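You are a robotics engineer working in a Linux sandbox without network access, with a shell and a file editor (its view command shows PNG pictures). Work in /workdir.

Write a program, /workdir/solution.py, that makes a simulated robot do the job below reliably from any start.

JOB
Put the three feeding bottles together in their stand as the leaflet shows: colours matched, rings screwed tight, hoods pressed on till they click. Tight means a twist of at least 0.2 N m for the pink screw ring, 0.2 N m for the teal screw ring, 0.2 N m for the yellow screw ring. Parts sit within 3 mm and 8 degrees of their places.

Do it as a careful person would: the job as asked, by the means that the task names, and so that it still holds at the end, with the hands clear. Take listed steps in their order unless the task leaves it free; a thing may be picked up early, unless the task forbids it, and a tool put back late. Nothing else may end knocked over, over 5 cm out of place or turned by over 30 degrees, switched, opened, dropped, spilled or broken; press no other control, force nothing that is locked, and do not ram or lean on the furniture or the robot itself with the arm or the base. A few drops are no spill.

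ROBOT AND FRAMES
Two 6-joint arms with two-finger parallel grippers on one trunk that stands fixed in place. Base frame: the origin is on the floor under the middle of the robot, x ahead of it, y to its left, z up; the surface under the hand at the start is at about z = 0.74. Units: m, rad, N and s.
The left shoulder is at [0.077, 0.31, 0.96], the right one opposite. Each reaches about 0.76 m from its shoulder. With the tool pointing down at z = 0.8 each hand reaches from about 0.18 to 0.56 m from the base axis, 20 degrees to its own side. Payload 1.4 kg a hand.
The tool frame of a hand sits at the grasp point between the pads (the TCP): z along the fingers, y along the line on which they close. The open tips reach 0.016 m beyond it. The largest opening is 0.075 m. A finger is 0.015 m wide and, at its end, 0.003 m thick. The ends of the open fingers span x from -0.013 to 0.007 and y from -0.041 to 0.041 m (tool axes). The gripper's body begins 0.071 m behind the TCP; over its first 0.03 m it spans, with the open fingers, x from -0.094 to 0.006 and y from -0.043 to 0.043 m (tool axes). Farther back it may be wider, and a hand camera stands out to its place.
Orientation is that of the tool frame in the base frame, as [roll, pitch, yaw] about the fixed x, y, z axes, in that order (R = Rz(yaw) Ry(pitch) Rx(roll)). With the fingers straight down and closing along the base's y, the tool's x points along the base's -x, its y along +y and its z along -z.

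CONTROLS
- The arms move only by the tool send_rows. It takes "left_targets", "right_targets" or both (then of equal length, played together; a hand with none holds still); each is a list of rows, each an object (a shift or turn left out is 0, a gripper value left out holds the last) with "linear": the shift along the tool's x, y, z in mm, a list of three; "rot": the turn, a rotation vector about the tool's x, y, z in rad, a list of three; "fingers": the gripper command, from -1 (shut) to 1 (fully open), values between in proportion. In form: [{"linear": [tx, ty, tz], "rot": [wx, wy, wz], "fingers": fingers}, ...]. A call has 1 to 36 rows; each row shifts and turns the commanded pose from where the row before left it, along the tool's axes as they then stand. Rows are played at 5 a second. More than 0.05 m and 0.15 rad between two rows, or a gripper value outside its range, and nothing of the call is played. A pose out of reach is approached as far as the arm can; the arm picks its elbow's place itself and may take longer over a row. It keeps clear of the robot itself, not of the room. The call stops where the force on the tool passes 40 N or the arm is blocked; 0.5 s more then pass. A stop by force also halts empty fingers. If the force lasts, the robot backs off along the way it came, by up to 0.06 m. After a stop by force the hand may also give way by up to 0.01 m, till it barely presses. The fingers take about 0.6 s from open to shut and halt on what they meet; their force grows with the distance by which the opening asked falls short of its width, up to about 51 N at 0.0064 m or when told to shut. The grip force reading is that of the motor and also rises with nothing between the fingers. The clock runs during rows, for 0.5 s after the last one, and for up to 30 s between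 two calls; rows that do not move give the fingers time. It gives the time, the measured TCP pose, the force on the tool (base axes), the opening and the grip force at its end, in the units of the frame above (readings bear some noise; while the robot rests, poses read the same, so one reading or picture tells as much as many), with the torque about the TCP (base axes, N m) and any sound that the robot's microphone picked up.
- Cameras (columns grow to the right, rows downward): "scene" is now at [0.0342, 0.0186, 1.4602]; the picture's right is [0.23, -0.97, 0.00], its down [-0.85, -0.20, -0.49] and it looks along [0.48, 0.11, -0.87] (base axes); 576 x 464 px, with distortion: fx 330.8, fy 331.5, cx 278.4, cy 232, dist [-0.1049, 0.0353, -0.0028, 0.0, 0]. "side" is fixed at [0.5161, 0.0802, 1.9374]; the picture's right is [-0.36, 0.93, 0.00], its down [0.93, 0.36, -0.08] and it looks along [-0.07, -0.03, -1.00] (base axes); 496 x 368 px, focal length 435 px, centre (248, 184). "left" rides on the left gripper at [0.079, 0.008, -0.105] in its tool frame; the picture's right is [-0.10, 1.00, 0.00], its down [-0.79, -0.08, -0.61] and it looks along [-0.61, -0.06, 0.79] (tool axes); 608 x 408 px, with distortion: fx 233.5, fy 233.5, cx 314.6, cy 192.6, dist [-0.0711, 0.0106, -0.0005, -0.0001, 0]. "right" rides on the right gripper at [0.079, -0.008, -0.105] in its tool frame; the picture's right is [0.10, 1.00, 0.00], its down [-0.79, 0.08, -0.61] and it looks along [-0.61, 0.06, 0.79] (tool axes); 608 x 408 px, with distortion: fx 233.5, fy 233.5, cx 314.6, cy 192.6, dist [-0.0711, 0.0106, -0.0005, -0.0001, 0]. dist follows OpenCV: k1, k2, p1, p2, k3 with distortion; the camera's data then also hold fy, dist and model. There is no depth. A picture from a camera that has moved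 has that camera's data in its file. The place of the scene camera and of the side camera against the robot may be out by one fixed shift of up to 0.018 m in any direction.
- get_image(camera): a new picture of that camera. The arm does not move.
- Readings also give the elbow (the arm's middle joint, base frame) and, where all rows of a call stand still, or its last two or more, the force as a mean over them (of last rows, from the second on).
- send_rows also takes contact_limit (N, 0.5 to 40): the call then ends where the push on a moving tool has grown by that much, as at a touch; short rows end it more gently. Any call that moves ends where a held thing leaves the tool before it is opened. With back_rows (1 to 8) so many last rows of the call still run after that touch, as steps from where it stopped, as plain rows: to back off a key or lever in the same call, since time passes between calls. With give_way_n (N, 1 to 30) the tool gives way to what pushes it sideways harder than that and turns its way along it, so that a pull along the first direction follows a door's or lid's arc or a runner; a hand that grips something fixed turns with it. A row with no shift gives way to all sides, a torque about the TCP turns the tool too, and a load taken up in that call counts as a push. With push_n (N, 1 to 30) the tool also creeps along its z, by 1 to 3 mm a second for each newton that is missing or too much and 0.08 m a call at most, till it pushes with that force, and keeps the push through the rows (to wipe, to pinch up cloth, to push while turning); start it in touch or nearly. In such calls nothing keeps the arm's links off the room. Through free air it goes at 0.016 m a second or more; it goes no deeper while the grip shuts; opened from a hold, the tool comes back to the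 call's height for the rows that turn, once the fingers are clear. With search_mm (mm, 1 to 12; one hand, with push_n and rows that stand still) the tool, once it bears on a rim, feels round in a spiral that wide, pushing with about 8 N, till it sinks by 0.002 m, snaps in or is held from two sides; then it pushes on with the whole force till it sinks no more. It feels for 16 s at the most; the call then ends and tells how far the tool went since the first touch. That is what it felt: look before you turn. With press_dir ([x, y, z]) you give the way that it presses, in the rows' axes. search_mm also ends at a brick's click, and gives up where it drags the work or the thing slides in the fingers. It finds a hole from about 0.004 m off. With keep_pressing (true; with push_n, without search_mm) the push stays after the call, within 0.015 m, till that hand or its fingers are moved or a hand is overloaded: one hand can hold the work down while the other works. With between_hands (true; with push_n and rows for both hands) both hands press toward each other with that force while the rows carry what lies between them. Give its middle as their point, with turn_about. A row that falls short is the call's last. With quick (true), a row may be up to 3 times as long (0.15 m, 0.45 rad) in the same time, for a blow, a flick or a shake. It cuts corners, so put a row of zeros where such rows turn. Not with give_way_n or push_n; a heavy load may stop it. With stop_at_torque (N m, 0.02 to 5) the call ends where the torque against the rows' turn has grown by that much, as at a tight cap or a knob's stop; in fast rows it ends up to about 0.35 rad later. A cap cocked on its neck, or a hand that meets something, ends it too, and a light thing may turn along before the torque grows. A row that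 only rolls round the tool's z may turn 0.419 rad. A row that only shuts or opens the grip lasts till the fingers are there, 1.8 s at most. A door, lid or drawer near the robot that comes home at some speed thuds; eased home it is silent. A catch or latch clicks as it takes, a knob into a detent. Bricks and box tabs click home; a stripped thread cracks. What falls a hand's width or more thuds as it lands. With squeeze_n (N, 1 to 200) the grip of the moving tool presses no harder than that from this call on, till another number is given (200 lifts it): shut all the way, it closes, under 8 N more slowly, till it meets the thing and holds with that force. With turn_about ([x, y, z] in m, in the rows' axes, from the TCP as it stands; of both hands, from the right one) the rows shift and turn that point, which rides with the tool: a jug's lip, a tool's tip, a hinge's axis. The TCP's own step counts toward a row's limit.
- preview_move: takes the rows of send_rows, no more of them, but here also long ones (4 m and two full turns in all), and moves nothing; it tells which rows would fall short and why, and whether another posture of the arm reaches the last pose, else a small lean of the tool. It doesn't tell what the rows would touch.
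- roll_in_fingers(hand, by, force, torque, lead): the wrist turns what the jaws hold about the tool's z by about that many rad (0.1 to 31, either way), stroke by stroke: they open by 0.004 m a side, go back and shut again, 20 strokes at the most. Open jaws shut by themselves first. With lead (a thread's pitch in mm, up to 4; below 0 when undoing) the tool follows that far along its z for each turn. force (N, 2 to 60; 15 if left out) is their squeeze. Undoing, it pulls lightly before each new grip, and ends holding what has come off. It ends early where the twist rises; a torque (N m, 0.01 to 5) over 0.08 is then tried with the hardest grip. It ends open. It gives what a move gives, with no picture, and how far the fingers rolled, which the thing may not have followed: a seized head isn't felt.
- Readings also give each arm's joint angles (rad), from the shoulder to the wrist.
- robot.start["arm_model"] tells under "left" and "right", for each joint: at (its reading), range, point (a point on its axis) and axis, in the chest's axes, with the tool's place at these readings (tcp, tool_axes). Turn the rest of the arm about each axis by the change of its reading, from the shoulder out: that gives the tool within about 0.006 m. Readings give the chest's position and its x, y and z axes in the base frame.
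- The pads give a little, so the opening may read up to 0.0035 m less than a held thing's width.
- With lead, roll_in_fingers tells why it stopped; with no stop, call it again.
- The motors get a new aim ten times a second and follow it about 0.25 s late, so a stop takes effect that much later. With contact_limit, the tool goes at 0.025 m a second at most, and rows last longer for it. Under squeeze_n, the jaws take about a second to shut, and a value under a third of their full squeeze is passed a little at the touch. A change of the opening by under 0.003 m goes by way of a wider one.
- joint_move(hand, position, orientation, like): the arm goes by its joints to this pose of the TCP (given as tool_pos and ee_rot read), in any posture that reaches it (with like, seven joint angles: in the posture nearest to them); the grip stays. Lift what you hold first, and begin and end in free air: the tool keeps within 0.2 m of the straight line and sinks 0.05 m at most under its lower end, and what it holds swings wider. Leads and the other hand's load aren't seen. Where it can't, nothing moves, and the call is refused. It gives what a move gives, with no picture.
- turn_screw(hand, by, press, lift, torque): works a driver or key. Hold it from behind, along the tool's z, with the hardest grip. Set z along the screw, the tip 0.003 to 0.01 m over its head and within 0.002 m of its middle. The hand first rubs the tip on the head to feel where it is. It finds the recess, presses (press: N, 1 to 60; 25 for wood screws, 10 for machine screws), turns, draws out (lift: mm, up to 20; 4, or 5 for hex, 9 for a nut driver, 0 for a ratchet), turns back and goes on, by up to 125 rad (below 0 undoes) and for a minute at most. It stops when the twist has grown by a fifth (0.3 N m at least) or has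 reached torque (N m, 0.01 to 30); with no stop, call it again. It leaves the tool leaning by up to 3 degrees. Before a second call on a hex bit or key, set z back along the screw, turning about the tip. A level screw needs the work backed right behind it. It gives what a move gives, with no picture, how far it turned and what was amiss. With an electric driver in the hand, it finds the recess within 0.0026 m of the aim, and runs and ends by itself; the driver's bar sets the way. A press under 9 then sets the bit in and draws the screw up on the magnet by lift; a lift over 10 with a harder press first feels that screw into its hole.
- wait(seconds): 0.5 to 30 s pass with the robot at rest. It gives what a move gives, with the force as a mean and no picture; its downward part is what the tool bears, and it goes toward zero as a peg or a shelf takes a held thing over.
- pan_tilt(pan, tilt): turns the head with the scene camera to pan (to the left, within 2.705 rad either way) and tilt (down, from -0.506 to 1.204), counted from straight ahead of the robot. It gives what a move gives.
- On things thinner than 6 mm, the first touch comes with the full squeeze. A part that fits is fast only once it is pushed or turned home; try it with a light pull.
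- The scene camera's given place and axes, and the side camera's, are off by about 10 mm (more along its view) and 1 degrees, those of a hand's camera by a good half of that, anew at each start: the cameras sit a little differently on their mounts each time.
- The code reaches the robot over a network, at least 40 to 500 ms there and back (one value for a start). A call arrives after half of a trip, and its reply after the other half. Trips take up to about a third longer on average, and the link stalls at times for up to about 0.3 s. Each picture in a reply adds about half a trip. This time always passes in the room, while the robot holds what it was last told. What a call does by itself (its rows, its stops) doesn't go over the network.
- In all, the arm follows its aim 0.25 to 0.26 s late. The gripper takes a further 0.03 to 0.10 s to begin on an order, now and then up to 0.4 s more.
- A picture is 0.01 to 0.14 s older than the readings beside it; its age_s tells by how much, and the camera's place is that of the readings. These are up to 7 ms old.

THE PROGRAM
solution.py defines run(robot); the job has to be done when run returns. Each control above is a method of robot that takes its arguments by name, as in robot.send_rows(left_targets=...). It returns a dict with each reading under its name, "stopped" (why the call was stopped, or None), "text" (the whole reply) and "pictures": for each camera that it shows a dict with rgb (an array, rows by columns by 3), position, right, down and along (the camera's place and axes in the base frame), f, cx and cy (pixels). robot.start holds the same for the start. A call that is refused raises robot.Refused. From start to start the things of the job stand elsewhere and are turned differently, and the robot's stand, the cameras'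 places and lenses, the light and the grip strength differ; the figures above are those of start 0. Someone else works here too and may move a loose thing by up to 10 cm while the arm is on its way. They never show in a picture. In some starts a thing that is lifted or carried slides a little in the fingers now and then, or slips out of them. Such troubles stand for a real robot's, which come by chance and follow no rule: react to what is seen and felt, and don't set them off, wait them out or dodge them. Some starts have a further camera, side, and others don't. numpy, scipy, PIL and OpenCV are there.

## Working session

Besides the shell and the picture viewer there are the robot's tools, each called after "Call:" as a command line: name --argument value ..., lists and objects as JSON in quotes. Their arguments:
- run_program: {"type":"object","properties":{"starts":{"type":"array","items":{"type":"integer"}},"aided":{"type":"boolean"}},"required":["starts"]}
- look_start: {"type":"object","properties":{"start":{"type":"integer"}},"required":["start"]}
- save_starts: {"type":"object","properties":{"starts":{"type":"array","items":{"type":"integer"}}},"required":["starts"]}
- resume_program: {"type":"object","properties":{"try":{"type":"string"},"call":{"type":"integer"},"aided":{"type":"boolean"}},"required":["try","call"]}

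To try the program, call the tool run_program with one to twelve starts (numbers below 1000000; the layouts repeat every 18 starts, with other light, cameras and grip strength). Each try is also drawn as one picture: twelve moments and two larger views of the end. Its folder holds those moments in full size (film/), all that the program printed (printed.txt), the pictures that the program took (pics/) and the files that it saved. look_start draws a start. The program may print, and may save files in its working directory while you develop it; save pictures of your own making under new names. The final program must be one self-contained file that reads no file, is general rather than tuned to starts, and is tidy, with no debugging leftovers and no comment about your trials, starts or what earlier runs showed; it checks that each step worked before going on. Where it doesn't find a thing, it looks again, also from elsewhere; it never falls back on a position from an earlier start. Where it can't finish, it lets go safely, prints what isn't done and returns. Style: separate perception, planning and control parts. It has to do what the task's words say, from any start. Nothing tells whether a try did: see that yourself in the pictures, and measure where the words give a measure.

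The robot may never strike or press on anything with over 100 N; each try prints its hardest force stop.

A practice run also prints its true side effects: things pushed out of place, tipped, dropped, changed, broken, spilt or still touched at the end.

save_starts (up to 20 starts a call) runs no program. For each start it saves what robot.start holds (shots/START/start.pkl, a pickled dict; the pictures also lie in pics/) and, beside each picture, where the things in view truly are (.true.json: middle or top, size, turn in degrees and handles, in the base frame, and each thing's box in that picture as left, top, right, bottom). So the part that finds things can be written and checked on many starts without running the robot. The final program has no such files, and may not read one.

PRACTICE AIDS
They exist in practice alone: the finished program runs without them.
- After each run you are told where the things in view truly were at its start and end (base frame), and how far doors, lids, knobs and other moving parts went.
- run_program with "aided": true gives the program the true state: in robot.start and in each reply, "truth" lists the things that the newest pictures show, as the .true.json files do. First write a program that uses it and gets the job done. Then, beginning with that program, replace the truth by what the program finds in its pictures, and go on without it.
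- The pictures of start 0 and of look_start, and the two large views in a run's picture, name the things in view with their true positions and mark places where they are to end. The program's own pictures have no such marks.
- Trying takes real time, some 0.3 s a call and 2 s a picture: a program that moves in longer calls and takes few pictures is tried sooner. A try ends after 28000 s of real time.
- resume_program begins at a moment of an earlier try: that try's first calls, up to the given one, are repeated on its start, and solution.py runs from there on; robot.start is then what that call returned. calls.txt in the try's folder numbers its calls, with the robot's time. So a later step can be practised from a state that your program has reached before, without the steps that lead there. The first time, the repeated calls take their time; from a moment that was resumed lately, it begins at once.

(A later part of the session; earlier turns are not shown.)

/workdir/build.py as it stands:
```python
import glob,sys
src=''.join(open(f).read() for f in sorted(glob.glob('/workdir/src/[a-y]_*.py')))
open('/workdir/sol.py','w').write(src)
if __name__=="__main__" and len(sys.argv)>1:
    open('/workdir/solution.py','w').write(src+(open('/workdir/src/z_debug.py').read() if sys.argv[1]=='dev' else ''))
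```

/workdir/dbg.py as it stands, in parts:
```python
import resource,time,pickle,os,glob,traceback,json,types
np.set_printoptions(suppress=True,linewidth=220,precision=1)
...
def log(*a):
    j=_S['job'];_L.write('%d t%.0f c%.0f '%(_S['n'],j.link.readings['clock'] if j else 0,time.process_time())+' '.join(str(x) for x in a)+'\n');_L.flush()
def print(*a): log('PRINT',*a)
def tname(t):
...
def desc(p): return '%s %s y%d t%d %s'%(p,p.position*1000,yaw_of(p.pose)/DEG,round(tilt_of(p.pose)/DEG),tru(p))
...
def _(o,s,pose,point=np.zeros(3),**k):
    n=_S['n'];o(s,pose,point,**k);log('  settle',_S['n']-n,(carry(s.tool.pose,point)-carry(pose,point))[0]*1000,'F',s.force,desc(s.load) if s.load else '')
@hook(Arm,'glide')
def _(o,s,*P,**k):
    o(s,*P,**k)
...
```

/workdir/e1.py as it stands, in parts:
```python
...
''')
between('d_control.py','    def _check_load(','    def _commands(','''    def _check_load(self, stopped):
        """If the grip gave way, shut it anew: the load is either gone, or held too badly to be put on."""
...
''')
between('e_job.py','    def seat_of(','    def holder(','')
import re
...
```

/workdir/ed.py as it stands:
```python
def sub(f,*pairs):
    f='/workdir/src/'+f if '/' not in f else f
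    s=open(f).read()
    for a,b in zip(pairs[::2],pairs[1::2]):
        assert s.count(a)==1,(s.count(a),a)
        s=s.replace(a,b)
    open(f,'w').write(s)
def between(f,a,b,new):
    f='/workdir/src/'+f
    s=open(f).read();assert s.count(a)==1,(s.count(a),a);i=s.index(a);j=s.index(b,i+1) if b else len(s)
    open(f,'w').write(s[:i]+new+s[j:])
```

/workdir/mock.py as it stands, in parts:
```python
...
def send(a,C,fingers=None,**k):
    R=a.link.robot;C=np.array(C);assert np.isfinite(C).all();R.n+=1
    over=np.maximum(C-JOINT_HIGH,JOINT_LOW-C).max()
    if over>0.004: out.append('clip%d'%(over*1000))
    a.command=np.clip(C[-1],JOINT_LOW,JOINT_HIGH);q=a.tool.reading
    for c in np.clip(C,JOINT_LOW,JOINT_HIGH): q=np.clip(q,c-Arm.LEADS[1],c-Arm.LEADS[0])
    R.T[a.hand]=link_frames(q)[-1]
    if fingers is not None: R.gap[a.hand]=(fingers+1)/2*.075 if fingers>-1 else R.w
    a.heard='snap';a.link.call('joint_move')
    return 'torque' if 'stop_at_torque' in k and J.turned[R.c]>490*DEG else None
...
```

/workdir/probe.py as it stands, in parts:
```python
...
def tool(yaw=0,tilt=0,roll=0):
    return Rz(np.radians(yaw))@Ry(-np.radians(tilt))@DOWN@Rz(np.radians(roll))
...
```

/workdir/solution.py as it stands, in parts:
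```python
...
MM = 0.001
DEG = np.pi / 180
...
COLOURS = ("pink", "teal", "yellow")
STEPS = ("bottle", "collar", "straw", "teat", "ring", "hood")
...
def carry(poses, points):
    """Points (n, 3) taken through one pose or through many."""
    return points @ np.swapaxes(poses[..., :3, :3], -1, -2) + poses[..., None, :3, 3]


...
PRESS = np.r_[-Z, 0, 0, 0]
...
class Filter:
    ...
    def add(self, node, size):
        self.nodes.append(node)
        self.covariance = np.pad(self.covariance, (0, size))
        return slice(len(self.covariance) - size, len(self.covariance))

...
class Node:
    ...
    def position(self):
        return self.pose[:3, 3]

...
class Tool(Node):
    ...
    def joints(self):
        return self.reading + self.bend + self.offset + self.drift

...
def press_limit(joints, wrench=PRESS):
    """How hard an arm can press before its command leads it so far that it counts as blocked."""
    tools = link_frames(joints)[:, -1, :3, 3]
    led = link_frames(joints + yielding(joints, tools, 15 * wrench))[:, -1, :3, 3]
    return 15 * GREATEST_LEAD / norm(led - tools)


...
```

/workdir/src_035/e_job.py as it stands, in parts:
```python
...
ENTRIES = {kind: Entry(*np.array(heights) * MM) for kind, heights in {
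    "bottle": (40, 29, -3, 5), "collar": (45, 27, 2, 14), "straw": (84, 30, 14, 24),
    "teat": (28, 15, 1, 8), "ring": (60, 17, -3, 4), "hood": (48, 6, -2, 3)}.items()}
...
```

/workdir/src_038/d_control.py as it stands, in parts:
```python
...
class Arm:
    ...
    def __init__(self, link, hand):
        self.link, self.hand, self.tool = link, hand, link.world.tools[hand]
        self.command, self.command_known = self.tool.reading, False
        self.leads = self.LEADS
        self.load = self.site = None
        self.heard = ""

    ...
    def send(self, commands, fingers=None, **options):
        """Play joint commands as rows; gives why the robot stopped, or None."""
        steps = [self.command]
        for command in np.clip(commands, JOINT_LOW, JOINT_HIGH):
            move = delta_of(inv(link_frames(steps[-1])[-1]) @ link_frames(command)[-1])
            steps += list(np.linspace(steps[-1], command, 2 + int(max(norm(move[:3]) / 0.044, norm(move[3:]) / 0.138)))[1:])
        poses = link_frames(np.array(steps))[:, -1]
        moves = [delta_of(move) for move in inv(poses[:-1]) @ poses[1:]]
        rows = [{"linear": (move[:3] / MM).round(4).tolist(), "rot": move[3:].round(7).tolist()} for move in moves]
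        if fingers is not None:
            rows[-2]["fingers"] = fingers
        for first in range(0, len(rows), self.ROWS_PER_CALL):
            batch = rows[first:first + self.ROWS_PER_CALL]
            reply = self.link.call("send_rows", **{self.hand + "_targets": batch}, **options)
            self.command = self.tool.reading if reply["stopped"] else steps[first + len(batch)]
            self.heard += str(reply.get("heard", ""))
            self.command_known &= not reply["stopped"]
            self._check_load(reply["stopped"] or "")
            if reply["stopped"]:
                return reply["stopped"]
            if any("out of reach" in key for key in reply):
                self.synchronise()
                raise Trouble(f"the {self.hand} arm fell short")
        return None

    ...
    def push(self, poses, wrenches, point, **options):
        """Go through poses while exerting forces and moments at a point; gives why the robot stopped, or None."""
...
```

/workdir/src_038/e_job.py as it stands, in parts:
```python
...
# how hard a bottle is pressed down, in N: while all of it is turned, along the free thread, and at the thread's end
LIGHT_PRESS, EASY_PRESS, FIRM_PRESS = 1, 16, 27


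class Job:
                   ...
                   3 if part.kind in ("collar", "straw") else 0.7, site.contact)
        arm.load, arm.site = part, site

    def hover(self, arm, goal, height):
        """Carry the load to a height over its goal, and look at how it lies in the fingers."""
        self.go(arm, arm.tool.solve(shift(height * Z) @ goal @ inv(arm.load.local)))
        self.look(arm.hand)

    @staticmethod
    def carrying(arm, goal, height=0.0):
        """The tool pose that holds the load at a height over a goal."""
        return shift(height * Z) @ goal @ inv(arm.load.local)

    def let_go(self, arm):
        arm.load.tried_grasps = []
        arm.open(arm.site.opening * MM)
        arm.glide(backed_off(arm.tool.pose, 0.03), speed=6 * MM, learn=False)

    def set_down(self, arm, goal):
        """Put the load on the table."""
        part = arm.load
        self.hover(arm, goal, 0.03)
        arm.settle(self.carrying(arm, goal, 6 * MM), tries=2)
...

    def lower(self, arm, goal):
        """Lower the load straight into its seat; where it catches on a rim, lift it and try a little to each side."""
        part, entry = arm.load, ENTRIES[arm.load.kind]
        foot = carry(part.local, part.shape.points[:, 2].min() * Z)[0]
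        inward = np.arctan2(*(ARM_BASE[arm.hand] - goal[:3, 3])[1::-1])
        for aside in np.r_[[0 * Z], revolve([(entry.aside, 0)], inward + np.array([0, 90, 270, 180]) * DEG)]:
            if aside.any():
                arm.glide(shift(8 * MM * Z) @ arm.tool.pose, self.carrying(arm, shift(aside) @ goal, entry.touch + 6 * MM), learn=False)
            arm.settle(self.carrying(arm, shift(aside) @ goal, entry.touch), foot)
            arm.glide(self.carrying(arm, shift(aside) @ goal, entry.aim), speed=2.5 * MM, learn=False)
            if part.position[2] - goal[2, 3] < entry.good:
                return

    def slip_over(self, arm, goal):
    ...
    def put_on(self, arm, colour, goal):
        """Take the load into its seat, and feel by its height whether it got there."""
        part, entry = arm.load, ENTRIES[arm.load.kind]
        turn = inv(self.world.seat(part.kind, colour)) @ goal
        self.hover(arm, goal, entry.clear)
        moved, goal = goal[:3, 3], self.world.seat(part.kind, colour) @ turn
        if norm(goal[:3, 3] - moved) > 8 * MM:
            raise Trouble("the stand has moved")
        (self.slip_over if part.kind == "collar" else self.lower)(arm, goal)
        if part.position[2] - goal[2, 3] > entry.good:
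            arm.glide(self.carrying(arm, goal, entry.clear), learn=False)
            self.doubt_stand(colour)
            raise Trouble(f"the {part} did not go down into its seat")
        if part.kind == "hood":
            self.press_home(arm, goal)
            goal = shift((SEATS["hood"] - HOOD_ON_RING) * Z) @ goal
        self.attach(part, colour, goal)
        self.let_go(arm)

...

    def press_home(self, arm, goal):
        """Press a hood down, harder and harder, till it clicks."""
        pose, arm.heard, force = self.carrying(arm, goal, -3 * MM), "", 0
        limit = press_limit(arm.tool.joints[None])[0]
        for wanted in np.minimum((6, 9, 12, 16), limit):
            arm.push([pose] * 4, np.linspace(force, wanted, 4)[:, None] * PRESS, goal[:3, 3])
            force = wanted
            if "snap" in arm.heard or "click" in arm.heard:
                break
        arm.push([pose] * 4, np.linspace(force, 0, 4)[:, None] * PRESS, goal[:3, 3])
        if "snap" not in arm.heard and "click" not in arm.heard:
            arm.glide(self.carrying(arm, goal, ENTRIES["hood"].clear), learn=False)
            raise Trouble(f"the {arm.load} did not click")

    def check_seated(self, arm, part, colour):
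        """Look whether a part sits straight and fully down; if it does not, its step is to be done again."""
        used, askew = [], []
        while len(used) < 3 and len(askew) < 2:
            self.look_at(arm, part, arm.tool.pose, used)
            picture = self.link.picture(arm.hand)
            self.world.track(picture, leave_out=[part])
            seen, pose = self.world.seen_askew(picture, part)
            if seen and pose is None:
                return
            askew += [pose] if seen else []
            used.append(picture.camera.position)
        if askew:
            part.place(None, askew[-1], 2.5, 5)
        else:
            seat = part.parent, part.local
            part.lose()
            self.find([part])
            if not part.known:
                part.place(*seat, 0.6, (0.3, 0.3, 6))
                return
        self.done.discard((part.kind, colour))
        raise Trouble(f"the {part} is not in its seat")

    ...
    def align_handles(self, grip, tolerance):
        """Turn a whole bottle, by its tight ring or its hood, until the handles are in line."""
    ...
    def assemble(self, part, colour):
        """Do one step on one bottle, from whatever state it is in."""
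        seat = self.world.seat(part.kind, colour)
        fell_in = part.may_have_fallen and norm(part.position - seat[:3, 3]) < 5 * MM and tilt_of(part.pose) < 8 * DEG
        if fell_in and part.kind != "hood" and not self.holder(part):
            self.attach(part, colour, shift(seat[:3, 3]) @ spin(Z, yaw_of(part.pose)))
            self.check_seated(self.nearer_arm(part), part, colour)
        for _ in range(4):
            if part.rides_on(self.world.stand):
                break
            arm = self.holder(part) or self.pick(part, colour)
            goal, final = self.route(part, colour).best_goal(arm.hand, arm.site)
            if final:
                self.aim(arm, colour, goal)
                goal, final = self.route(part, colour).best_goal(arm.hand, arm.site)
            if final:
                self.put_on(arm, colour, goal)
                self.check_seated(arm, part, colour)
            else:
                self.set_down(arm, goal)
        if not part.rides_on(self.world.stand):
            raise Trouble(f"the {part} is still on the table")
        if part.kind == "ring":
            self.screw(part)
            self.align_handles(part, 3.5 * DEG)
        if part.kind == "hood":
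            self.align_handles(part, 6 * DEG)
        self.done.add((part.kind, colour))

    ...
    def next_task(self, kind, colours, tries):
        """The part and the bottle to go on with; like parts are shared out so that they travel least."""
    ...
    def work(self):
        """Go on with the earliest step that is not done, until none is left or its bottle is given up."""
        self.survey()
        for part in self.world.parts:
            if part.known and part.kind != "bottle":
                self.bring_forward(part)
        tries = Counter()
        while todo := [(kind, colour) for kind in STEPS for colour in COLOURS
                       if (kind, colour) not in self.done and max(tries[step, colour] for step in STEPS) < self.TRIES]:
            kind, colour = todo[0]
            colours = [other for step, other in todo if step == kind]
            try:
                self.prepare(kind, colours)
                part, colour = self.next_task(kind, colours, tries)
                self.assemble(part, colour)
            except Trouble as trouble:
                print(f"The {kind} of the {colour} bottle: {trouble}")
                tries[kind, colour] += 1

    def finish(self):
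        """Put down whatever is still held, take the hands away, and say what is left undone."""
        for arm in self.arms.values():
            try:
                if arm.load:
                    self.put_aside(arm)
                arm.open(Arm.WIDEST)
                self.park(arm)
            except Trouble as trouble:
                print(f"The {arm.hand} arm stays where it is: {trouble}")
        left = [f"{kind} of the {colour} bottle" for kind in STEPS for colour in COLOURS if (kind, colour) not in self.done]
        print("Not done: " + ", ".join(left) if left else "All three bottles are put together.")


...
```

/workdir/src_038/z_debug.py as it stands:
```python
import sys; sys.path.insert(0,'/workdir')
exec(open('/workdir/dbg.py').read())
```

View /workdir/v/a.png

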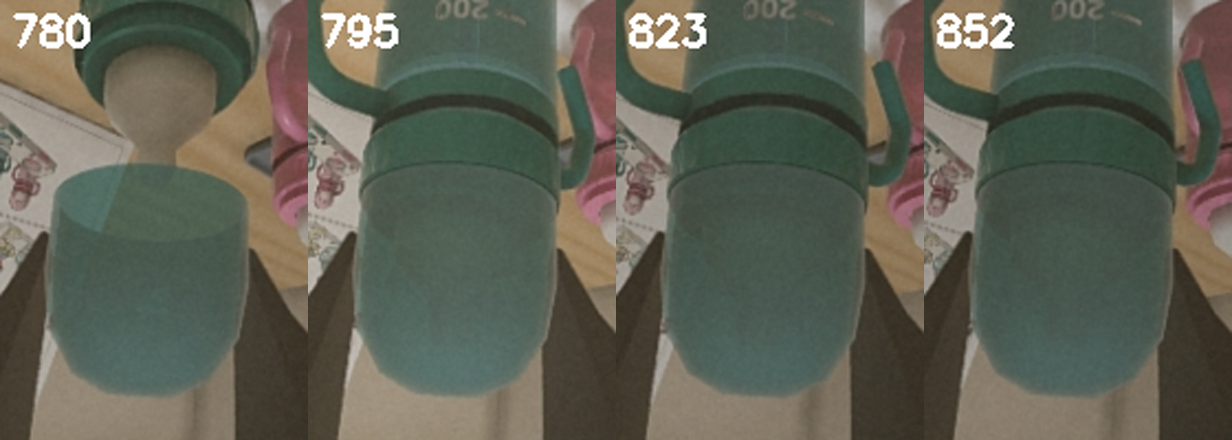

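```bash
cd /workdir && python3 - <<'E'
from ed import *
between('e_job.py','    def press_home(','    def check_seated(','''    def press_home(self, arm, goal):
        """Press a hood down, harder and harder, till it clicks or the push is far more than a click takes."""
        pose, force = self.carrying(arm, goal, -3 * MM), 0
        for wanted in np.minimum((7, 10, 14, 19), press_limit(arm.tool.joints[None])[0]):
            arm.push([pose] * 4, np.linspace(force, wanted, 4)[:, None] * PRESS, goal[:3, 3])
            force = wanted
            if arm.heard_click:
                break
        arm.push([pose] * 4, np.linspace(force, 1, 4)[:, None] * PRESS, goal[:3, 3])

''')
sub('d_control.py','self.heard = ""','self.heard_click = False',
'self.heard += str(reply.get("heard", ""))','self.heard_click |= any(sound in str(reply.get("heard")) for sound in ("snap", "click"))')
sub('e_job.py','''        (self.slip_over if part.kind == "collar" else self.lower)(arm, goal)
        if part.position[2] - goal[2, 3] > entry.good:
''','''        arm.heard_click = False
        (self.slip_over if part.kind == "collar" else self.lower)(arm, goal)
        if not self.is_down(arm, goal):
''','''            if part.position[2] - goal[2, 3] < entry.good:
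                return
''','''            if self.is_down(arm, goal):
                return
''','''    def lower(self, arm, goal):
''','''    @staticmethod
    def is_down(arm, goal):
        part = arm.load
        return part.position[2] - goal[2, 3] < ENTRIES[part.kind].good or part.kind == "hood" and arm.heard_click

    def lower(self, arm, goal):
''','''                self.put_on(arm, colour, goal)
                self.check_seated(arm, part, colour)
''','''                self.put_on(arm, colour, goal)
                if not (part.kind == "hood" and arm.heard_click):
                    self.check_seated(arm, part, colour)
''','''        if part.kind == "hood":
            self.align_handles(part, 6 * DEG)
        self.done.add((part.kind, colour))
''','',
'''        self.done.discard((part.kind, colour))
''','',
'''        while todo := [(kind, colour) for kind in STEPS for colour in COLOURS
                       if (kind, colour) not in self.done and max(tries[step, colour] for step in STEPS) < self.TRIES]:
''','''        while todo := [(kind, colour) for kind in TASKS for colour in COLOURS
                       if (kind, colour) not in self.done and max(tries[task, colour] for task in TASKS) < self.TRIES]:
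''','''                part, colour = self.next_task(kind, colours, tries)
                self.assemble(part, colour)
''','''                if kind == "handles":
                    self.align_handles(self.world.part("hood", colour), 5 * DEG)
                else:
                    part, colour = self.next_task(kind, colours, tries)
                    self.assemble(part, colour)
                self.done.add((kind, colour))
''','''for kind in STEPS for colour in COLOURS if (kind, colour) not in self.done]''','''for kind in TASKS for colour in COLOURS if (kind, colour) not in self.done]''',
'''LIGHT_PRESS, EASY_PRESS, FIRM_PRESS = 1, 16, 27
''','''LIGHT_PRESS, EASY_PRESS, FIRM_PRESS = 1, 16, 27
TASKS = STEPS + ("handles",)
''')
sub('/workdir/mock.py',"a.heard='snap'","a.heard_click=True")
sub('/workdir/dbg.py',"""    n=_S['n'];o(s,pose,point,**k);log('  settle',_S['n']-n,(carry(s.tool.pose,point)-carry(pose,point))[0]*1000,'F',s.force,desc(s.load) if s.load else '')""",
"""    n=_S['n']
    try: o(s,pose,point,**k)
    finally: log('  settle',_S['n']-n,(carry(s.tool.pose,point)-carry(pose,point))[0]*1000,'F',s.force,desc(s.load) if s.load else '')""",
"def print(*a): log('PRINT',*a)","def print(*a): log('PRINT',*a,*[f.name for f in traceback.extract_tb(sys.exc_info()[2]) if f.name not in('_','<lambda>','work','assemble')])",
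"import resource,","import sys,resource,")
E
FROM=hood python3 mock.py 3; python3 build.py dev; tail -3 solution.py
```

```text
3 13s 56 |ho L R RL|ha    <ok> 

import sys; sys.path.insert(0,'/workdir')
exec(open('/workdir/dbg.py').read())
```

Call:
run_program --starts '[55,61,62,63,64,69,54,57,59,60,65,68]' --aided true

```text
start 55: the program ran to its end; ended at 1787 s after 798 calls; force stops 0; side effects: none; picture: runs/039_start55/film.png
truly, at the start (base frame, m): white bottle stand middle [0.505, 0.175, 0.754], turned -90.0 degrees; pink feeding bottle middle [0.469, 0.443, 0.806], turned -91.0 degrees; pink handle collar middle [0.585, 0.605, 0.756], turned -1.0 degrees; vent straw middle [0.319, -0.192, 0.756], turned -107.0 degrees; teat middle [0.744, -0.112, 0.76], turned -54.0 degrees; teal feeding bottle middle [0.608, 0.342, 0.802], turned -82.0 degrees; teal handle collar middle [0.36, 0.308, 0.767], turned 51.0 degrees; vent straw middle [0.335, -0.051, 0.755], turned 16.0 degrees; teat middle [0.316, 0.103, 0.76], turned 83.0 degrees; yellow feeding bottle middle [0.377, 0.445, 0.806], turned -91.0 degrees; yellow handle collar middle [0.331, 0.646, 0.767], turned -122.0 degrees; vent straw middle [0.382, -0.373, 0.753], turned -162.0 degrees; teat middle [0.468, -0.273, 0.764], turned 56.0 degrees; pink screw ring middle [0.353, -0.26, 0.754], turned -90.0 degrees; pink teat hood middle [0.621, 0.177, 0.766], turned 61.0 degrees; teal screw ring middle [0.386, 0.037, 0.75], turned -89.0 degrees
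truly, at the end (base frame, m): white bottle stand middle [0.505, 0.175, 0.754], turned -90.0 degrees; pink feeding bottle middle [0.508, 0.3, 0.808], turned -121.0 degrees; pink handle collar middle [0.507, 0.3, 0.825], turned -91.0 degrees; vent straw middle [0.508, 0.299, 0.841], turned -9.0 degrees; teat middle [0.508, 0.299, 0.892], turned -100.0 degrees; teal feeding bottle middle [0.508, 0.175, 0.808], turned -105.0 degrees; teal handle collar middle [0.508, 0.176, 0.825], turned -90.0 degrees; vent straw middle [0.508, 0.176, 0.841], turned 29.0 degrees; teat middle [0.508, 0.176, 0.892], turned 95.0 degrees; yellow feeding bottle middle [0.509, 0.049, 0.808], turned -146.0 degrees; yellow handle collar middle [0.509, 0.049, 0.825], turned 89.0 degrees; vent straw middle [0.509, 0.049, 0.841], turned 117.0 degrees; teat middle [0.509, 0.049, 0.892], turned 143.0 degrees; pink screw ring middle [0.508, 0.3, 0.867], turned 128.0 degrees; pink teat hood middle [0.508, 0.3, 0.898], turned 138.0 degrees; teal screw ring middle [0.508, 0.175, 0.867], turned 139.0 degrees

start 61: the program ran to its end; ended at 1988 s after 982 calls; force stops 0; side effects: none; picture: runs/039_start61/film.png
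truly, at the start (base frame, m): white bottle stand middle [0.586, 0.133, 0.754], turned -93.0 degrees; pink feeding bottle middle [0.477, 0.413, 0.806], turned -90.0 degrees; pink handle collar middle [0.5, 0.586, 0.761], turned -51.0 degrees; vent straw middle [0.376, 0.08, 0.753], turned -39.0 degrees; teat middle [0.492, -0.033, 0.76], turned 90.0 degrees; teal feeding bottle middle [0.467, 0.184, 0.802], turned 20.0 degrees; teal handle collar middle [0.348, 0.202, 0.767], turned -121.0 degrees; vent straw middle [0.701, -0.359, 0.753], turned -137.0 degrees; teat middle [0.36, -0.024, 0.76], turned 88.0 degrees; yellow feeding bottle middle [0.449, 0.266, 0.802], turned 85.0 degrees; yellow handle collar middle [0.72, 0.491, 0.767], turned -140.0 degrees; vent straw middle [0.373, -0.216, 0.758], turned 126.0 degrees; teat middle [0.474, -0.214, 0.764], turned -160.0 degrees; pink screw ring middle [0.472, -0.407, 0.75], turned 180.0 degrees; pink teat hood middle [0.72, -0.139, 0.766], turned -69.0 degrees; teal screw ring middle [0.362, -0.135, 0.754], turned -90.0 degrees
truly, at the end (base frame, m): white bottle stand middle [0.584, 0.133, 0.754], turned -92.0 degrees; pink feeding bottle middle [0.592, 0.258, 0.808], turned -102.0 degrees; pink handle collar middle [0.592, 0.257, 0.825], turned -92.0 degrees; vent straw middle [0.592, 0.258, 0.841], turned 99.0 degrees; teat middle [0.588, 0.133, 0.892], turned 62.0 degrees; teal feeding bottle middle [0.587, 0.133, 0.808], turned 52.0 degrees; teal handle collar middle [0.587, 0.133, 0.825], turned -91.0 degrees; vent straw middle [0.587, 0.133, 0.841], turned 79.0 degrees; teat middle [0.592, 0.258, 0.892], turned 159.0 degrees; yellow feeding bottle middle [0.583, 0.008, 0.808], turned 59.0 degrees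; yellow handle collar middle [0.584, 0.008, 0.825], turned 87.0 degrees; vent straw middle [0.584, 0.007, 0.841], turned 116.0 degrees; teat middle [0.584, 0.007, 0.892], turned -156.0 degrees; pink screw ring middle [0.592, 0.258, 0.867], turned -166.0 degrees; pink teat hood middle [0.592, 0.258, 0.898], turned 22.0 degrees; teal screw ring middle [0.587, 0.133, 0.867], turned 125.0 degrees

start 62: the program ran to its end; ended at 1471 s after 611 calls; force stops 0; side effects: none; picture: runs/039_start62/film.png
truly, at the start (base frame, m): white bottle stand middle [0.549, 0.138, 0.754], turned -89.0 degrees; pink feeding bottle middle [0.53, 0.39, 0.806], turned -90.0 degrees; pink handle collar middle [0.643, 0.568, 0.769], turned -141.0 degrees; vent straw middle [0.721, -0.315, 0.753], turned 29.0 degrees; teat middle [0.405, 0.018, 0.76], turned 17.0 degrees; teal feeding bottle middle [0.436, 0.451, 0.806], turned 128.0 degrees; teal handle collar middle [0.789, 0.441, 0.767], turned 157.0 degrees; vent straw middle [0.681, -0.21, 0.756], turned 73.0 degrees; teat middle [0.338, -0.199, 0.76], turned -174.0 degrees; yellow feeding bottle middle [0.448, 0.27, 0.802], turned 164.0 degrees; yellow handle collar middle [0.53, 0.507, 0.775], turned -90.0 degrees; vent straw middle [0.602, -0.256, 0.757], turned -63.0 degrees; teat middle [0.492, -0.311, 0.764], turned -90.0 degrees; pink screw ring middle [0.412, -0.311, 0.754], turned -90.0 degrees; pink teat hood middle [0.409, -0.405, 0.766], turned -121.0 degrees; teal screw ring middle [0.404, 0.13, 0.75], turned 173.0 degrees
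truly, at the end (base frame, m): white bottle stand middle [0.548, 0.138, 0.754], turned -89.0 degrees; pink feeding bottle middle [0.551, 0.262, 0.808], turned -104.0 degrees; pink handle collar middle [0.551, 0.262, 0.825], turned 92.0 degrees; vent straw middle [0.837, -0.262, 0.753], turned 173.0 degrees; teat middle [0.554, 0.012, 0.892], turned 21.0 degrees; teal feeding bottle middle [0.552, 0.138, 0.808], turned 95.0 degrees; teal handle collar middle [0.553, 0.139, 0.825], turned 96.0 degrees; vent straw middle [0.88, -0.07, 0.756], turned -52.0 degrees; teat middle [0.337, -0.199, 0.76], turned -174.0 degrees; yellow feeding bottle middle [0.554, 0.012, 0.808], turned 133.0 degrees; yellow handle collar middle [0.554, 0.013, 0.825], turned 90.0 degrees; vent straw middle [0.554, 0.012, 0.841], turned 70.0 degrees; teat middle [0.478, -0.309, 0.764], turned -91.0 degrees; pink screw ring middle [0.399, -0.309, 0.754], turned -91.0 degrees; pink teat hood middle [0.409, -0.405, 0.766], turned -121.0 degrees; teal screw ring middle [0.404, 0.13, 0.75], turned 173.0 degrees

start 63: the program ran to its end; ended at 2320 s after 1156 calls; force stops 0; side effects: none; picture: runs/039_start63/film.png
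truly, at the start (base frame, m): white bottle stand middle [0.555, 0.125, 0.754], turned -90.0 degrees; pink feeding bottle middle [0.786, 0.408, 0.802], turned -12.0 degrees; pink handle collar middle [0.679, 0.586, 0.767], turned 121.0 degrees; vent straw middle [0.609, -0.118, 0.761], turned -9.0 degrees; teat middle [0.341, 0.158, 0.76], turned 45.0 degrees; teal feeding bottle middle [0.647, 0.28, 0.802], turned 5.0 degrees; teal handle collar middle [0.415, 0.585, 0.769], turned 86.0 degrees; vent straw middle [0.742, -0.203, 0.753], turned 161.0 degrees; teat middle [0.615, -0.415, 0.76], turned 90.0 degrees; yellow feeding bottle middle [0.447, 0.18, 0.802], turned 137.0 degrees; yellow handle collar middle [0.53, 0.507, 0.775], turned -90.0 degrees; vent straw middle [0.475, -0.151, 0.757], turned 6.0 degrees; teat middle [0.508, -0.417, 0.76], turned 73.0 degrees; pink screw ring middle [0.427, -0.02, 0.75], turned 135.0 degrees; pink teat hood middle [0.435, -0.44, 0.766], turned -86.0 degrees; teal screw ring middle [0.412, -0.135, 0.754], turned -90.0 degrees
truly, at the end (base frame, m): white bottle stand middle [0.561, 0.124, 0.754], turned -92.0 degrees; pink feeding bottle middle [0.568, 0.249, 0.808], turned -18.0 degrees; pink handle collar middle [0.568, 0.249, 0.825], turned -93.0 degrees; vent straw middle [0.568, 0.249, 0.841], turned -172.0 degrees; teat middle [0.568, 0.248, 0.892], turned 59.0 degrees; teal feeding bottle middle [0.564, 0.125, 0.808], turned -9.0 degrees; teal handle collar middle [0.565, 0.125, 0.825], turned -92.0 degrees; vent straw middle [0.561, -0.001, 0.841], turned -33.0 degrees; teat middle [0.561, -0.001, 0.892], turned 136.0 degrees; yellow feeding bottle middle [0.562, -0.001, 0.808], turned 117.0 degrees;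 yellow handle collar middle [0.562, -0.001, 0.825], turned -91.0 degrees; vent straw middle [0.564, 0.125, 0.841], turned 145.0 degrees; teat middle [0.564, 0.125, 0.892], turned 124.0 degrees; pink screw ring middle [0.568, 0.249, 0.867], turned -4.0 degrees; pink teat hood middle [0.568, 0.249, 0.898], turned -31.0 degrees; teal screw ring middle [0.564, 0.125, 0.867], turned 129.0 degrees

start 64: the program ran to its end; ended at 1487 s after 729 calls; force stops 0; side effects: none; picture: runs/039_start64/film.png
truly, at the start (base frame, m): white bottle stand middle [0.37, 0.21, 0.754], turned -19.0 degrees; pink feeding bottle middle [0.38, 0.49, 0.806], turned -90.0 degrees; pink handle collar middle [0.526, 0.63, 0.769], turned -36.0 degrees; vent straw middle [0.318, 0.044, 0.753], turned -104.0 degrees; teat middle [0.577, -0.351, 0.76], turned 124.0 degrees; teal feeding bottle middle [0.485, 0.357, 0.802], turned -83.0 degrees; teal handle collar middle [0.246, 0.668, 0.767], turned 54.0 degrees; vent straw middle [0.477, 0.032, 0.758], turned 150.0 degrees; teat middle [0.429, -0.347, 0.76], turned -91.0 degrees; yellow feeding bottle middle [0.332, 0.366, 0.802], turned -121.0 degrees; yellow handle collar middle [0.38, 0.607, 0.775], turned -90.0 degrees; vent straw middle [0.529, -0.13, 0.76], turned 3.0 degrees; teat middle [0.342, -0.211, 0.764], turned -90.0 degrees; pink screw ring middle [0.262, -0.211, 0.754], turned -90.0 degrees; pink teat hood middle [0.701, -0.047, 0.766], turned -74.0 degrees; teal screw ring middle [0.388, 0.045, 0.75], turned 180.0 degrees
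truly, at the end (base frame, m): white bottle stand middle [0.371, 0.21, 0.754], turned -19.0 degrees; pink feeding bottle middle [0.254, 0.254, 0.808], turned -133.0 degrees; pink handle collar middle [0.254, 0.254, 0.825], turned -20.0 degrees; vent straw middle [0.372, 0.214, 0.841], turned 125.0 degrees; teat middle [0.49, 0.173, 0.892], turned -165.0 degrees; teal feeding bottle middle [0.371, 0.214, 0.808], turned -105.0 degrees; teal handle collar middle [0.371, 0.214, 0.825], turned -20.0 degrees; vent straw middle [0.254, 0.254, 0.841], turned 139.0 degrees; teat middle [0.255, 0.254, 0.892], turned -17.0 degrees; yellow feeding bottle middle [0.49, 0.173, 0.808], turned -147.0 degrees; yellow handle collar middle [0.49, 0.173, 0.825], turned 161.0 degrees; vent straw middle [0.49, 0.173, 0.841], turned -146.0 degrees; teat middle [0.371, 0.214, 0.892], turned -52.0 degrees; pink screw ring middle [0.254, 0.254, 0.867], turned -77.0 degrees; pink teat hood middle [0.254, 0.254, 0.898], turned -86.0 degrees; teal screw ring middle [0.371, 0.214, 0.867], turned 57.0 degrees

start 69: the program ran to its end; ended at 1628 s after 732 calls; force stops 0; side effects: none; picture: runs/039_start69/film.png
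truly, at the start (base frame, m): white bottle stand middle [0.455, 0.175, 0.754], turned -90.0 degrees; pink feeding bottle middle [0.43, 0.44, 0.806], turned -90.0 degrees; pink handle collar middle [0.574, 0.624, 0.767], turned -50.0 degrees; vent straw middle [0.477, -0.323, 0.753], turned 66.0 degrees; teat middle [0.748, -0.087, 0.76], turned 116.0 degrees; teal feeding bottle middle [0.331, 0.304, 0.802], turned -161.0 degrees; teal handle collar middle [0.413, 0.627, 0.769], turned -105.0 degrees; vent straw middle [0.288, 0.004, 0.753], turned -76.0 degrees; teat middle [0.412, -0.173, 0.764], turned -90.0 degrees; yellow feeding bottle middle [0.338, 0.44, 0.806], turned -90.0 degrees; yellow handle collar middle [0.555, 0.34, 0.767], turned 91.0 degrees; vent straw middle [0.755, -0.111, 0.753], turned -110.0 degrees; teat middle [0.241, -0.266, 0.76], turned -122.0 degrees; pink screw ring middle [0.291, -0.375, 0.75], turned -5.0 degrees; pink teat hood middle [0.491, -0.173, 0.77], turned -90.0 degrees; teal screw ring middle [0.302, 0.178, 0.75], turned 10.0 degrees
truly, at the end (base frame, m): white bottle stand middle [0.455, 0.175, 0.754], turned -90.0 degrees; pink feeding bottle middle [0.459, 0.299, 0.808], turned -118.0 degrees; pink handle collar middle [0.46, 0.299, 0.825], turned -93.0 degrees; teat middle [0.759, -0.073, 0.76], turned 120.0 degrees; teal feeding bottle middle [0.459, 0.175, 0.808], turned 176.0 degrees; teal handle collar middle [0.459, 0.175, 0.825], turned 90.0 degrees; vent straw middle [0.459, 0.3, 0.841], turned 32.0 degrees; teat middle [0.459, 0.049, 0.892], turned -73.0 degrees; yellow feeding bottle middle [0.459, 0.049, 0.808], turned -127.0 degrees; yellow handle collar middle [0.459, 0.05, 0.825], turned 89.0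 degrees; vent straw middle [0.459, 0.05, 0.841], turned 112.0 degrees; teat middle [0.459, 0.176, 0.892], turned -53.0 degrees; pink screw ring middle [0.291, -0.375, 0.75], turned -5.0 degrees; pink teat hood middle [0.489, -0.174, 0.77], turned -90.0 degrees; teal screw ring middle [0.459, 0.175, 0.867], turned -155.0 degrees; teal teat hood middle [0.459, 0.175, 0.898], turned 97.0 degrees

start 54: the program ran to its end; ended at 1935 s after 852 calls; force stops 0; side effects: none; picture: runs/039_start54/film.png
truly, at the start (base frame, m): white bottle stand middle [0.464, 0.236, 0.754], turned -35.0 degrees; pink feeding bottle middle [0.309, 0.488, 0.802], turned -28.0 degrees; pink handle collar middle [0.585, 0.564, 0.775], turned -92.0 degrees; vent straw middle [0.622, -0.088, 0.755], turned 74.0 degrees; teat middle [0.479, 0.051, 0.76], turned 168.0 degrees; teal feeding bottle middle [0.582, 0.447, 0.806], turned -92.0 degrees; teal handle collar middle [0.357, 0.632, 0.769], turned 142.0 degrees; vent straw middle [0.375, -0.315, 0.753], turned -102.0 degrees; teat middle [0.456, -0.094, 0.764], turned 96.0 degrees; yellow feeding bottle middle [0.398, 0.452, 0.806], turned -92.0 degrees; yellow handle collar middle [0.493, 0.567, 0.775], turned -92.0 degrees; vent straw middle [0.525, -0.249, 0.756], turned -34.0 degrees; teat middle [0.442, -0.211, 0.764], turned -90.0 degrees; pink screw ring middle [0.346, 0.051, 0.75], turned 179.0 degrees; pink teat hood middle [0.719, -0.192, 0.766], turned 28.0 degrees; teal screw ring middle [0.362, -0.035, 0.754], turned -90.0 degrees
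truly, at the end (base frame, m): white bottle stand middle [0.464, 0.235, 0.754], turned -35.0 degrees; pink feeding bottle middle [0.365, 0.31, 0.808], turned -31.0 degrees; pink handle collar middle [0.365, 0.311, 0.825], turned 145.0 degrees; vent straw middle [0.364, 0.31, 0.841], turned 116.0 degrees; teat middle [0.365, 0.31, 0.892], turned -164.0 degrees; teal feeding bottle middle [0.466, 0.238, 0.808], turned -113.0 degrees; teal handle collar middle [0.467, 0.238, 0.825], turned 144.0 degrees; vent straw middle [0.466, 0.239, 0.841], turned 68.0 degrees; teat middle [0.568, 0.166, 0.892], turned 138.0 degrees; yellow feeding bottle middle [0.568, 0.166, 0.808], turned -126.0 degrees; yellow handle collar middle [0.569, 0.166, 0.825], turned 145.0 degrees; vent straw middle [0.568, 0.166, 0.841], turned 85.0 degrees; teat middle [0.466, 0.238, 0.892], turned -32.0 degrees; pink screw ring middle [0.365, 0.31, 0.867], turned 69.0 degrees; pink teat hood middle [0.365, 0.31, 0.898], turned 75.0 degrees; teal screw ring middle [0.466, 0.238, 0.867], turned 129.0 degrees

start 57: the program ran to its end; ended at 1736 s after 804 calls; force stops 0; side effects: none; picture: runs/039_start57/film.png
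truly, at the start (base frame, m): white bottle stand middle [0.405, 0.225, 0.754], turned -90.0 degrees; pink feeding bottle middle [0.38, 0.49, 0.806], turned -90.0 degrees; pink handle collar middle [0.565, 0.586, 0.756], turned 12.0 degrees; vent straw middle [0.247, 0.149, 0.753], turned -125.0 degrees; teat middle [0.315, 0.076, 0.76], turned 28.0 degrees; teal feeding bottle middle [0.516, 0.183, 0.802], turned -102.0 degrees; teal handle collar middle [0.263, 0.701, 0.769], turned -122.0 degrees; vent straw middle [0.494, 0.054, 0.753], turned 161.0 degrees; teat middle [0.237, 0.079, 0.76], turned -170.0 degrees; yellow feeding bottle middle [0.261, 0.377, 0.802], turned -81.0 degrees; yellow handle collar middle [0.38, 0.607, 0.775], turned -90.0 degrees; vent straw middle [0.221, -0.285, 0.753], turned -44.0 degrees; teat middle [0.331, -0.079, 0.764], turned 25.0 degrees; pink screw ring middle [0.374, -0.187, 0.754], turned -106.0 degrees; pink teat hood middle [0.628, -0.152, 0.766], turned 77.0 degrees; teal screw ring middle [0.262, -0.035, 0.754], turned -90.0 degrees
truly, at the end (base frame, m): white bottle stand middle [0.405, 0.225, 0.754], turned -90.0 degrees; pink feeding bottle middle [0.409, 0.35, 0.808], turned -110.0 degrees; pink handle collar middle [0.409, 0.35, 0.825], turned 90.0 degrees; vent straw middle [0.408, 0.098, 0.841], turned 107.0 degrees; teat middle [0.408, 0.099, 0.892], turned 37.0 degrees; teal feeding bottle middle [0.408, 0.224, 0.808], turned -101.0 degrees; teal handle collar middle [0.408, 0.224, 0.825], turned 91.0 degrees; vent straw middle [0.409, 0.351, 0.841], turned 72.0 degrees; teat middle [0.408, 0.224, 0.892], turned -155.0 degrees; yellow feeding bottle middle [0.408, 0.099, 0.808], turned -133.0 degrees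; yellow handle collar middle [0.408, 0.1, 0.825], turned 90.0 degrees; vent straw middle [0.408, 0.224, 0.841], turned 78.0 degrees; teat middle [0.409, 0.351, 0.892], turned 104.0 degrees; pink screw ring middle [0.409, 0.35, 0.867], turned 164.0 degrees; pink teat hood middle [0.409, 0.35, 0.898], turned 179.0 degrees; teal screw ring middle [0.408, 0.224, 0.867], turned 12.0 degrees

start 59: the program ran to its end; ended at 1536 s after 714 calls; force stops 0; side effects: none; picture: runs/039_start59/film.png
truly, at the start (base frame, m): white bottle stand middle [0.455, 0.225, 0.754], turned -90.0 degrees; pink feeding bottle middle [0.491, 0.521, 0.806], turned -84.0 degrees; pink handle collar middle [0.551, 0.202, 0.767], turned 99.0 degrees; vent straw middle [0.331, 0.031, 0.758], turned 152.0 degrees; teat middle [0.39, -0.125, 0.764], turned 125.0 degrees; teal feeding bottle middle [0.549, 0.368, 0.802], turned 166.0 degrees; teal handle collar middle [0.446, 0.723, 0.769], turned 125.0 degrees; vent straw middle [0.508, -0.068, 0.76], turned 32.0 degrees; teat middle [0.531, -0.282, 0.76], turned 89.0 degrees; yellow feeding bottle middle [0.399, 0.512, 0.806], turned -84.0 degrees; yellow handle collar middle [0.326, 0.334, 0.767], turned 49.0 degrees; vent straw middle [0.406, -0.225, 0.757], turned 105.0 degrees; teat middle [0.367, -0.351, 0.76], turned 153.0 degrees; pink screw ring middle [0.312, -0.211, 0.754], turned -90.0 degrees; pink teat hood middle [0.546, 0.093, 0.766], turned -96.0 degrees; teal screw ring middle [0.312, -0.035, 0.754], turned -90.0 degrees
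truly, at the end (base frame, m): white bottle stand middle [0.455, 0.225, 0.754], turned -90.0 degrees; pink feeding bottle middle [0.459, 0.349, 0.808], turned -96.0 degrees; pink handle collar middle [0.459, 0.349, 0.825], turned 90.0 degrees; vent straw middle [0.458, 0.349, 0.841], turned -6.0 degrees; teat middle [0.458, 0.349, 0.892], turned 174.0 degrees; teal feeding bottle middle [0.458, 0.224, 0.808], turned 147.0 degrees; teal handle collar middle [0.458, 0.224, 0.825], turned 89.0 degrees; vent straw middle [0.458, 0.224, 0.841], turned 147.0 degrees; teat middle [0.459, 0.1, 0.892], turned -152.0 degrees; yellow feeding bottle middle [0.459, 0.1, 0.808], turned -144.0 degrees; yellow handle collar middle [0.459, 0.1, 0.825], turned -90.0 degrees; vent straw middle [0.459, 0.1, 0.841], turned 107.0 degrees; teat middle [0.458, 0.224, 0.892], turned -126.0 degrees; pink screw ring middle [0.459, 0.349, 0.867], turned 141.0 degrees; pink teat hood middle [0.459, 0.349, 0.898], turned -36.0 degrees; teal screw ring middle [0.458, 0.224, 0.867], turned 43.0 degrees

start 60: the program ran to its end; ended at 1665 s after 732 calls; force stops 0; side effects: none; picture: runs/039_start60/film.png
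truly, at the start (base frame, m): white bottle stand middle [0.385, 0.135, 0.754], turned -89.0 degrees; pink feeding bottle middle [0.421, 0.397, 0.806], turned -92.0 degrees; pink handle collar middle [0.575, 0.198, 0.767], turned -83.0 degrees; vent straw middle [0.484, 0.106, 0.753], turned -146.0 degrees; teat middle [0.502, -0.059, 0.76], turned -107.0 degrees; teal feeding bottle middle [0.627, 0.401, 0.802], turned 79.0 degrees; teal handle collar middle [0.277, 0.466, 0.769], turned 105.0 degrees; vent straw middle [0.625, -0.378, 0.753], turned 164.0 degrees; teat middle [0.399, -0.258, 0.764], turned -124.0 degrees; yellow feeding bottle middle [0.558, 0.311, 0.802], turned -94.0 degrees; yellow handle collar middle [0.59, 0.518, 0.769], turned -37.0 degrees; vent straw middle [0.463, -0.386, 0.753], turned -84.0 degrees; teat middle [0.332, -0.467, 0.76], turned 94.0 degrees; pink screw ring middle [0.501, -0.182, 0.754], turned 161.0 degrees; pink teat hood middle [0.278, -0.034, 0.766], turned 91.0 degrees; teal screw ring middle [0.285, 0.056, 0.75], turned 97.0 degrees
truly, at the end (base frame, m): white bottle stand middle [0.385, 0.134, 0.754], turned -89.0 degrees; pink feeding bottle middle [0.387, 0.259, 0.808], turned -115.0 degrees; pink handle collar middle [0.387, 0.258, 0.825], turned -89.0 degrees; vent straw middle [0.387, 0.259, 0.841], turned -5.0 degrees; teat middle [0.387, 0.259, 0.892], turned -32.0 degrees; teal feeding bottle middle [0.389, 0.134, 0.808], turned 33.0 degrees; teal handle collar middle [0.389, 0.133, 0.825], turned -89.0 degrees; vent straw middle [0.389, 0.134, 0.841], turned -48.0 degrees; teat middle [0.39, 0.009, 0.892], turned -38.0 degrees; yellow feeding bottle middle [0.39, 0.009, 0.808], turned -139.0 degrees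; yellow handle collar middle [0.39, 0.009, 0.825], turned -90.0 degrees; teat middle [0.389, 0.134, 0.892], turned -145.0 degrees; pink screw ring middle [0.387, 0.259, 0.867], turned 31.0 degrees; pink teat hood middle [0.387, 0.259, 0.898], turned 149.0 degrees; teal screw ring middle [0.389, 0.134, 0.867], turned 9.0 degrees; teal teat hood middle [0.389, 0.134, 0.898], turned 21.0 degrees

start 65: the program ran to its end; ended at 1587 s after 782 calls; force stops 0; side effects: none; picture: runs/039_start65/film.png
truly, at the start (base frame, m): white bottle stand middle [0.478, 0.187, 0.754], turned 101.0 degrees; pink feeding bottle middle [0.45, 0.5, 0.806], turned -178.0 degrees; pink handle collar middle [0.435, 0.609, 0.771], turned 177.0 degrees; vent straw middle [0.342, -0.075, 0.761], turned -13.0 degrees; teat middle [0.298, -0.352, 0.76], turned -88.0 degrees; teal feeding bottle middle [0.285, 0.322, 0.802], turned -11.0 degrees; teal handle collar middle [0.303, 0.623, 0.769], turned -32.0 degrees; vent straw middle [0.556, -0.14, 0.755], turned -103.0 degrees; teat middle [0.627, -0.291, 0.76], turned 122.0 degrees; yellow feeding bottle middle [0.284, 0.225, 0.802], turned 40.0 degrees; yellow handle collar middle [0.683, 0.469, 0.767], turned 79.0 degrees; vent straw middle [0.474, -0.365, 0.753], turned 179.0 degrees; teat middle [0.361, 0.038, 0.76], turned -104.0 degrees; pink screw ring middle [0.262, -0.261, 0.754], turned -90.0 degrees; pink teat hood middle [0.421, -0.173, 0.77], turned -90.0 degrees; teal screw ring middle [0.274, 0.064, 0.75], turned -4.0 degrees
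truly, at the end (base frame, m): white bottle stand middle [0.478, 0.187, 0.754], turned 101.0 degrees; pink feeding bottle middle [0.496, 0.064, 0.808], turned 133.0 degrees; pink handle collar middle [0.497, 0.063, 0.825], turned 100.0 degrees; vent straw middle [0.496, 0.063, 0.841], turned 53.0 degrees; teat middle [0.496, 0.063, 0.892], turned 5.0 degrees; teal feeding bottle middle [0.474, 0.186, 0.808], turned -37.0 degrees; teal handle collar middle [0.473, 0.187, 0.825], turned -79.0 degrees; vent straw middle [0.473, 0.187, 0.841], turned 55.0 degrees; teat middle [0.473, 0.187, 0.892], turned 153.0 degrees; yellow feeding bottle middle [0.451, 0.309, 0.808], turned 74.0 degrees; yellow handle collar middle [0.451, 0.309, 0.825], turned 100.0 degrees; vent straw middle [0.451, 0.309, 0.841], turned 153.0 degrees; teat middle [0.451, 0.308, 0.892], turned -57.0 degrees; pink screw ring middle [0.496, 0.064, 0.867], turned -166.0 degrees; pink teat hood middle [0.496, 0.064, 0.898], turned -64.0 degrees; teal screw ring middle [0.474, 0.186, 0.867], turned -151.0 degrees

start 68: the program ran to its end; ended at 1768 s after 713 calls; force stops 0; side effects: none; picture: runs/039_start68/film.png
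truly, at the start (base frame, m): white bottle stand middle [0.455, 0.125, 0.754], turned -90.0 degrees; pink feeding bottle middle [0.644, 0.374, 0.802], turned 0.0 degrees; pink handle collar middle [0.522, 0.507, 0.775], turned -90.0 degrees; vent straw middle [0.336, -0.011, 0.753], turned -149.0 degrees; teat middle [0.554, -0.017, 0.76], turned 16.0 degrees; teal feeding bottle middle [0.522, 0.39, 0.806], turned -90.0 degrees; teal handle collar middle [0.325, 0.181, 0.767], turned -43.0 degrees; vent straw middle [0.641, -0.27, 0.753], turned -147.0 degrees; teat middle [0.392, -0.223, 0.764], turned -90.0 degrees; yellow feeding bottle middle [0.353, 0.448, 0.806], turned 101.0 degrees; yellow handle collar middle [0.272, 0.419, 0.767], turned 95.0 degrees; vent straw middle [0.529, -0.387, 0.753], turned -61.0 degrees; teat middle [0.697, -0.321, 0.76], turned -131.0 degrees; pink screw ring middle [0.428, -0.398, 0.75], turned -156.0 degrees; pink teat hood middle [0.643, -0.171, 0.766], turned 26.0 degrees; teal screw ring middle [0.257, -0.05, 0.75], turned 91.0 degrees
truly, at the end (base frame, m): white bottle stand middle [0.455, 0.125, 0.754], turned -90.0 degrees; pink feeding bottle middle [0.459, 0.25, 0.808], turned 13.0 degrees; pink handle collar middle [0.459, 0.248, 0.825], turned 74.0 degrees; vent straw middle [0.431, 0.251, 0.871], turned -99.0 degrees; teat middle [0.554, -0.017, 0.76], turned 16.0 degrees; teal feeding bottle middle [0.458, 0.125, 0.808], turned -120.0 degrees; teal handle collar middle [0.457, 0.125, 0.825], turned -90.0 degrees; vent straw middle [0.458, 0.0, 0.841], turned -70.0 degrees; teat middle [0.459, 0.0, 0.892], turned -70.0 degrees; yellow feeding bottle middle [0.458, 0.0, 0.808], turned 35.0 degrees; yellow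 handle collar middle [0.458, -0.001, 0.825], turned -90.0 degrees; vent straw middle [0.458, 0.125, 0.841], turned 62.0 degrees; teat middle [0.458, 0.125, 0.892], turned -102.0 degrees; pink screw ring middle [0.428, -0.398, 0.75], turned -156.0 degrees; pink teat hood middle [0.643, -0.171, 0.766], turned 26.0 degrees; teal screw ring middle [0.458, 0.125, 0.867], turned -42.0 degrees
```

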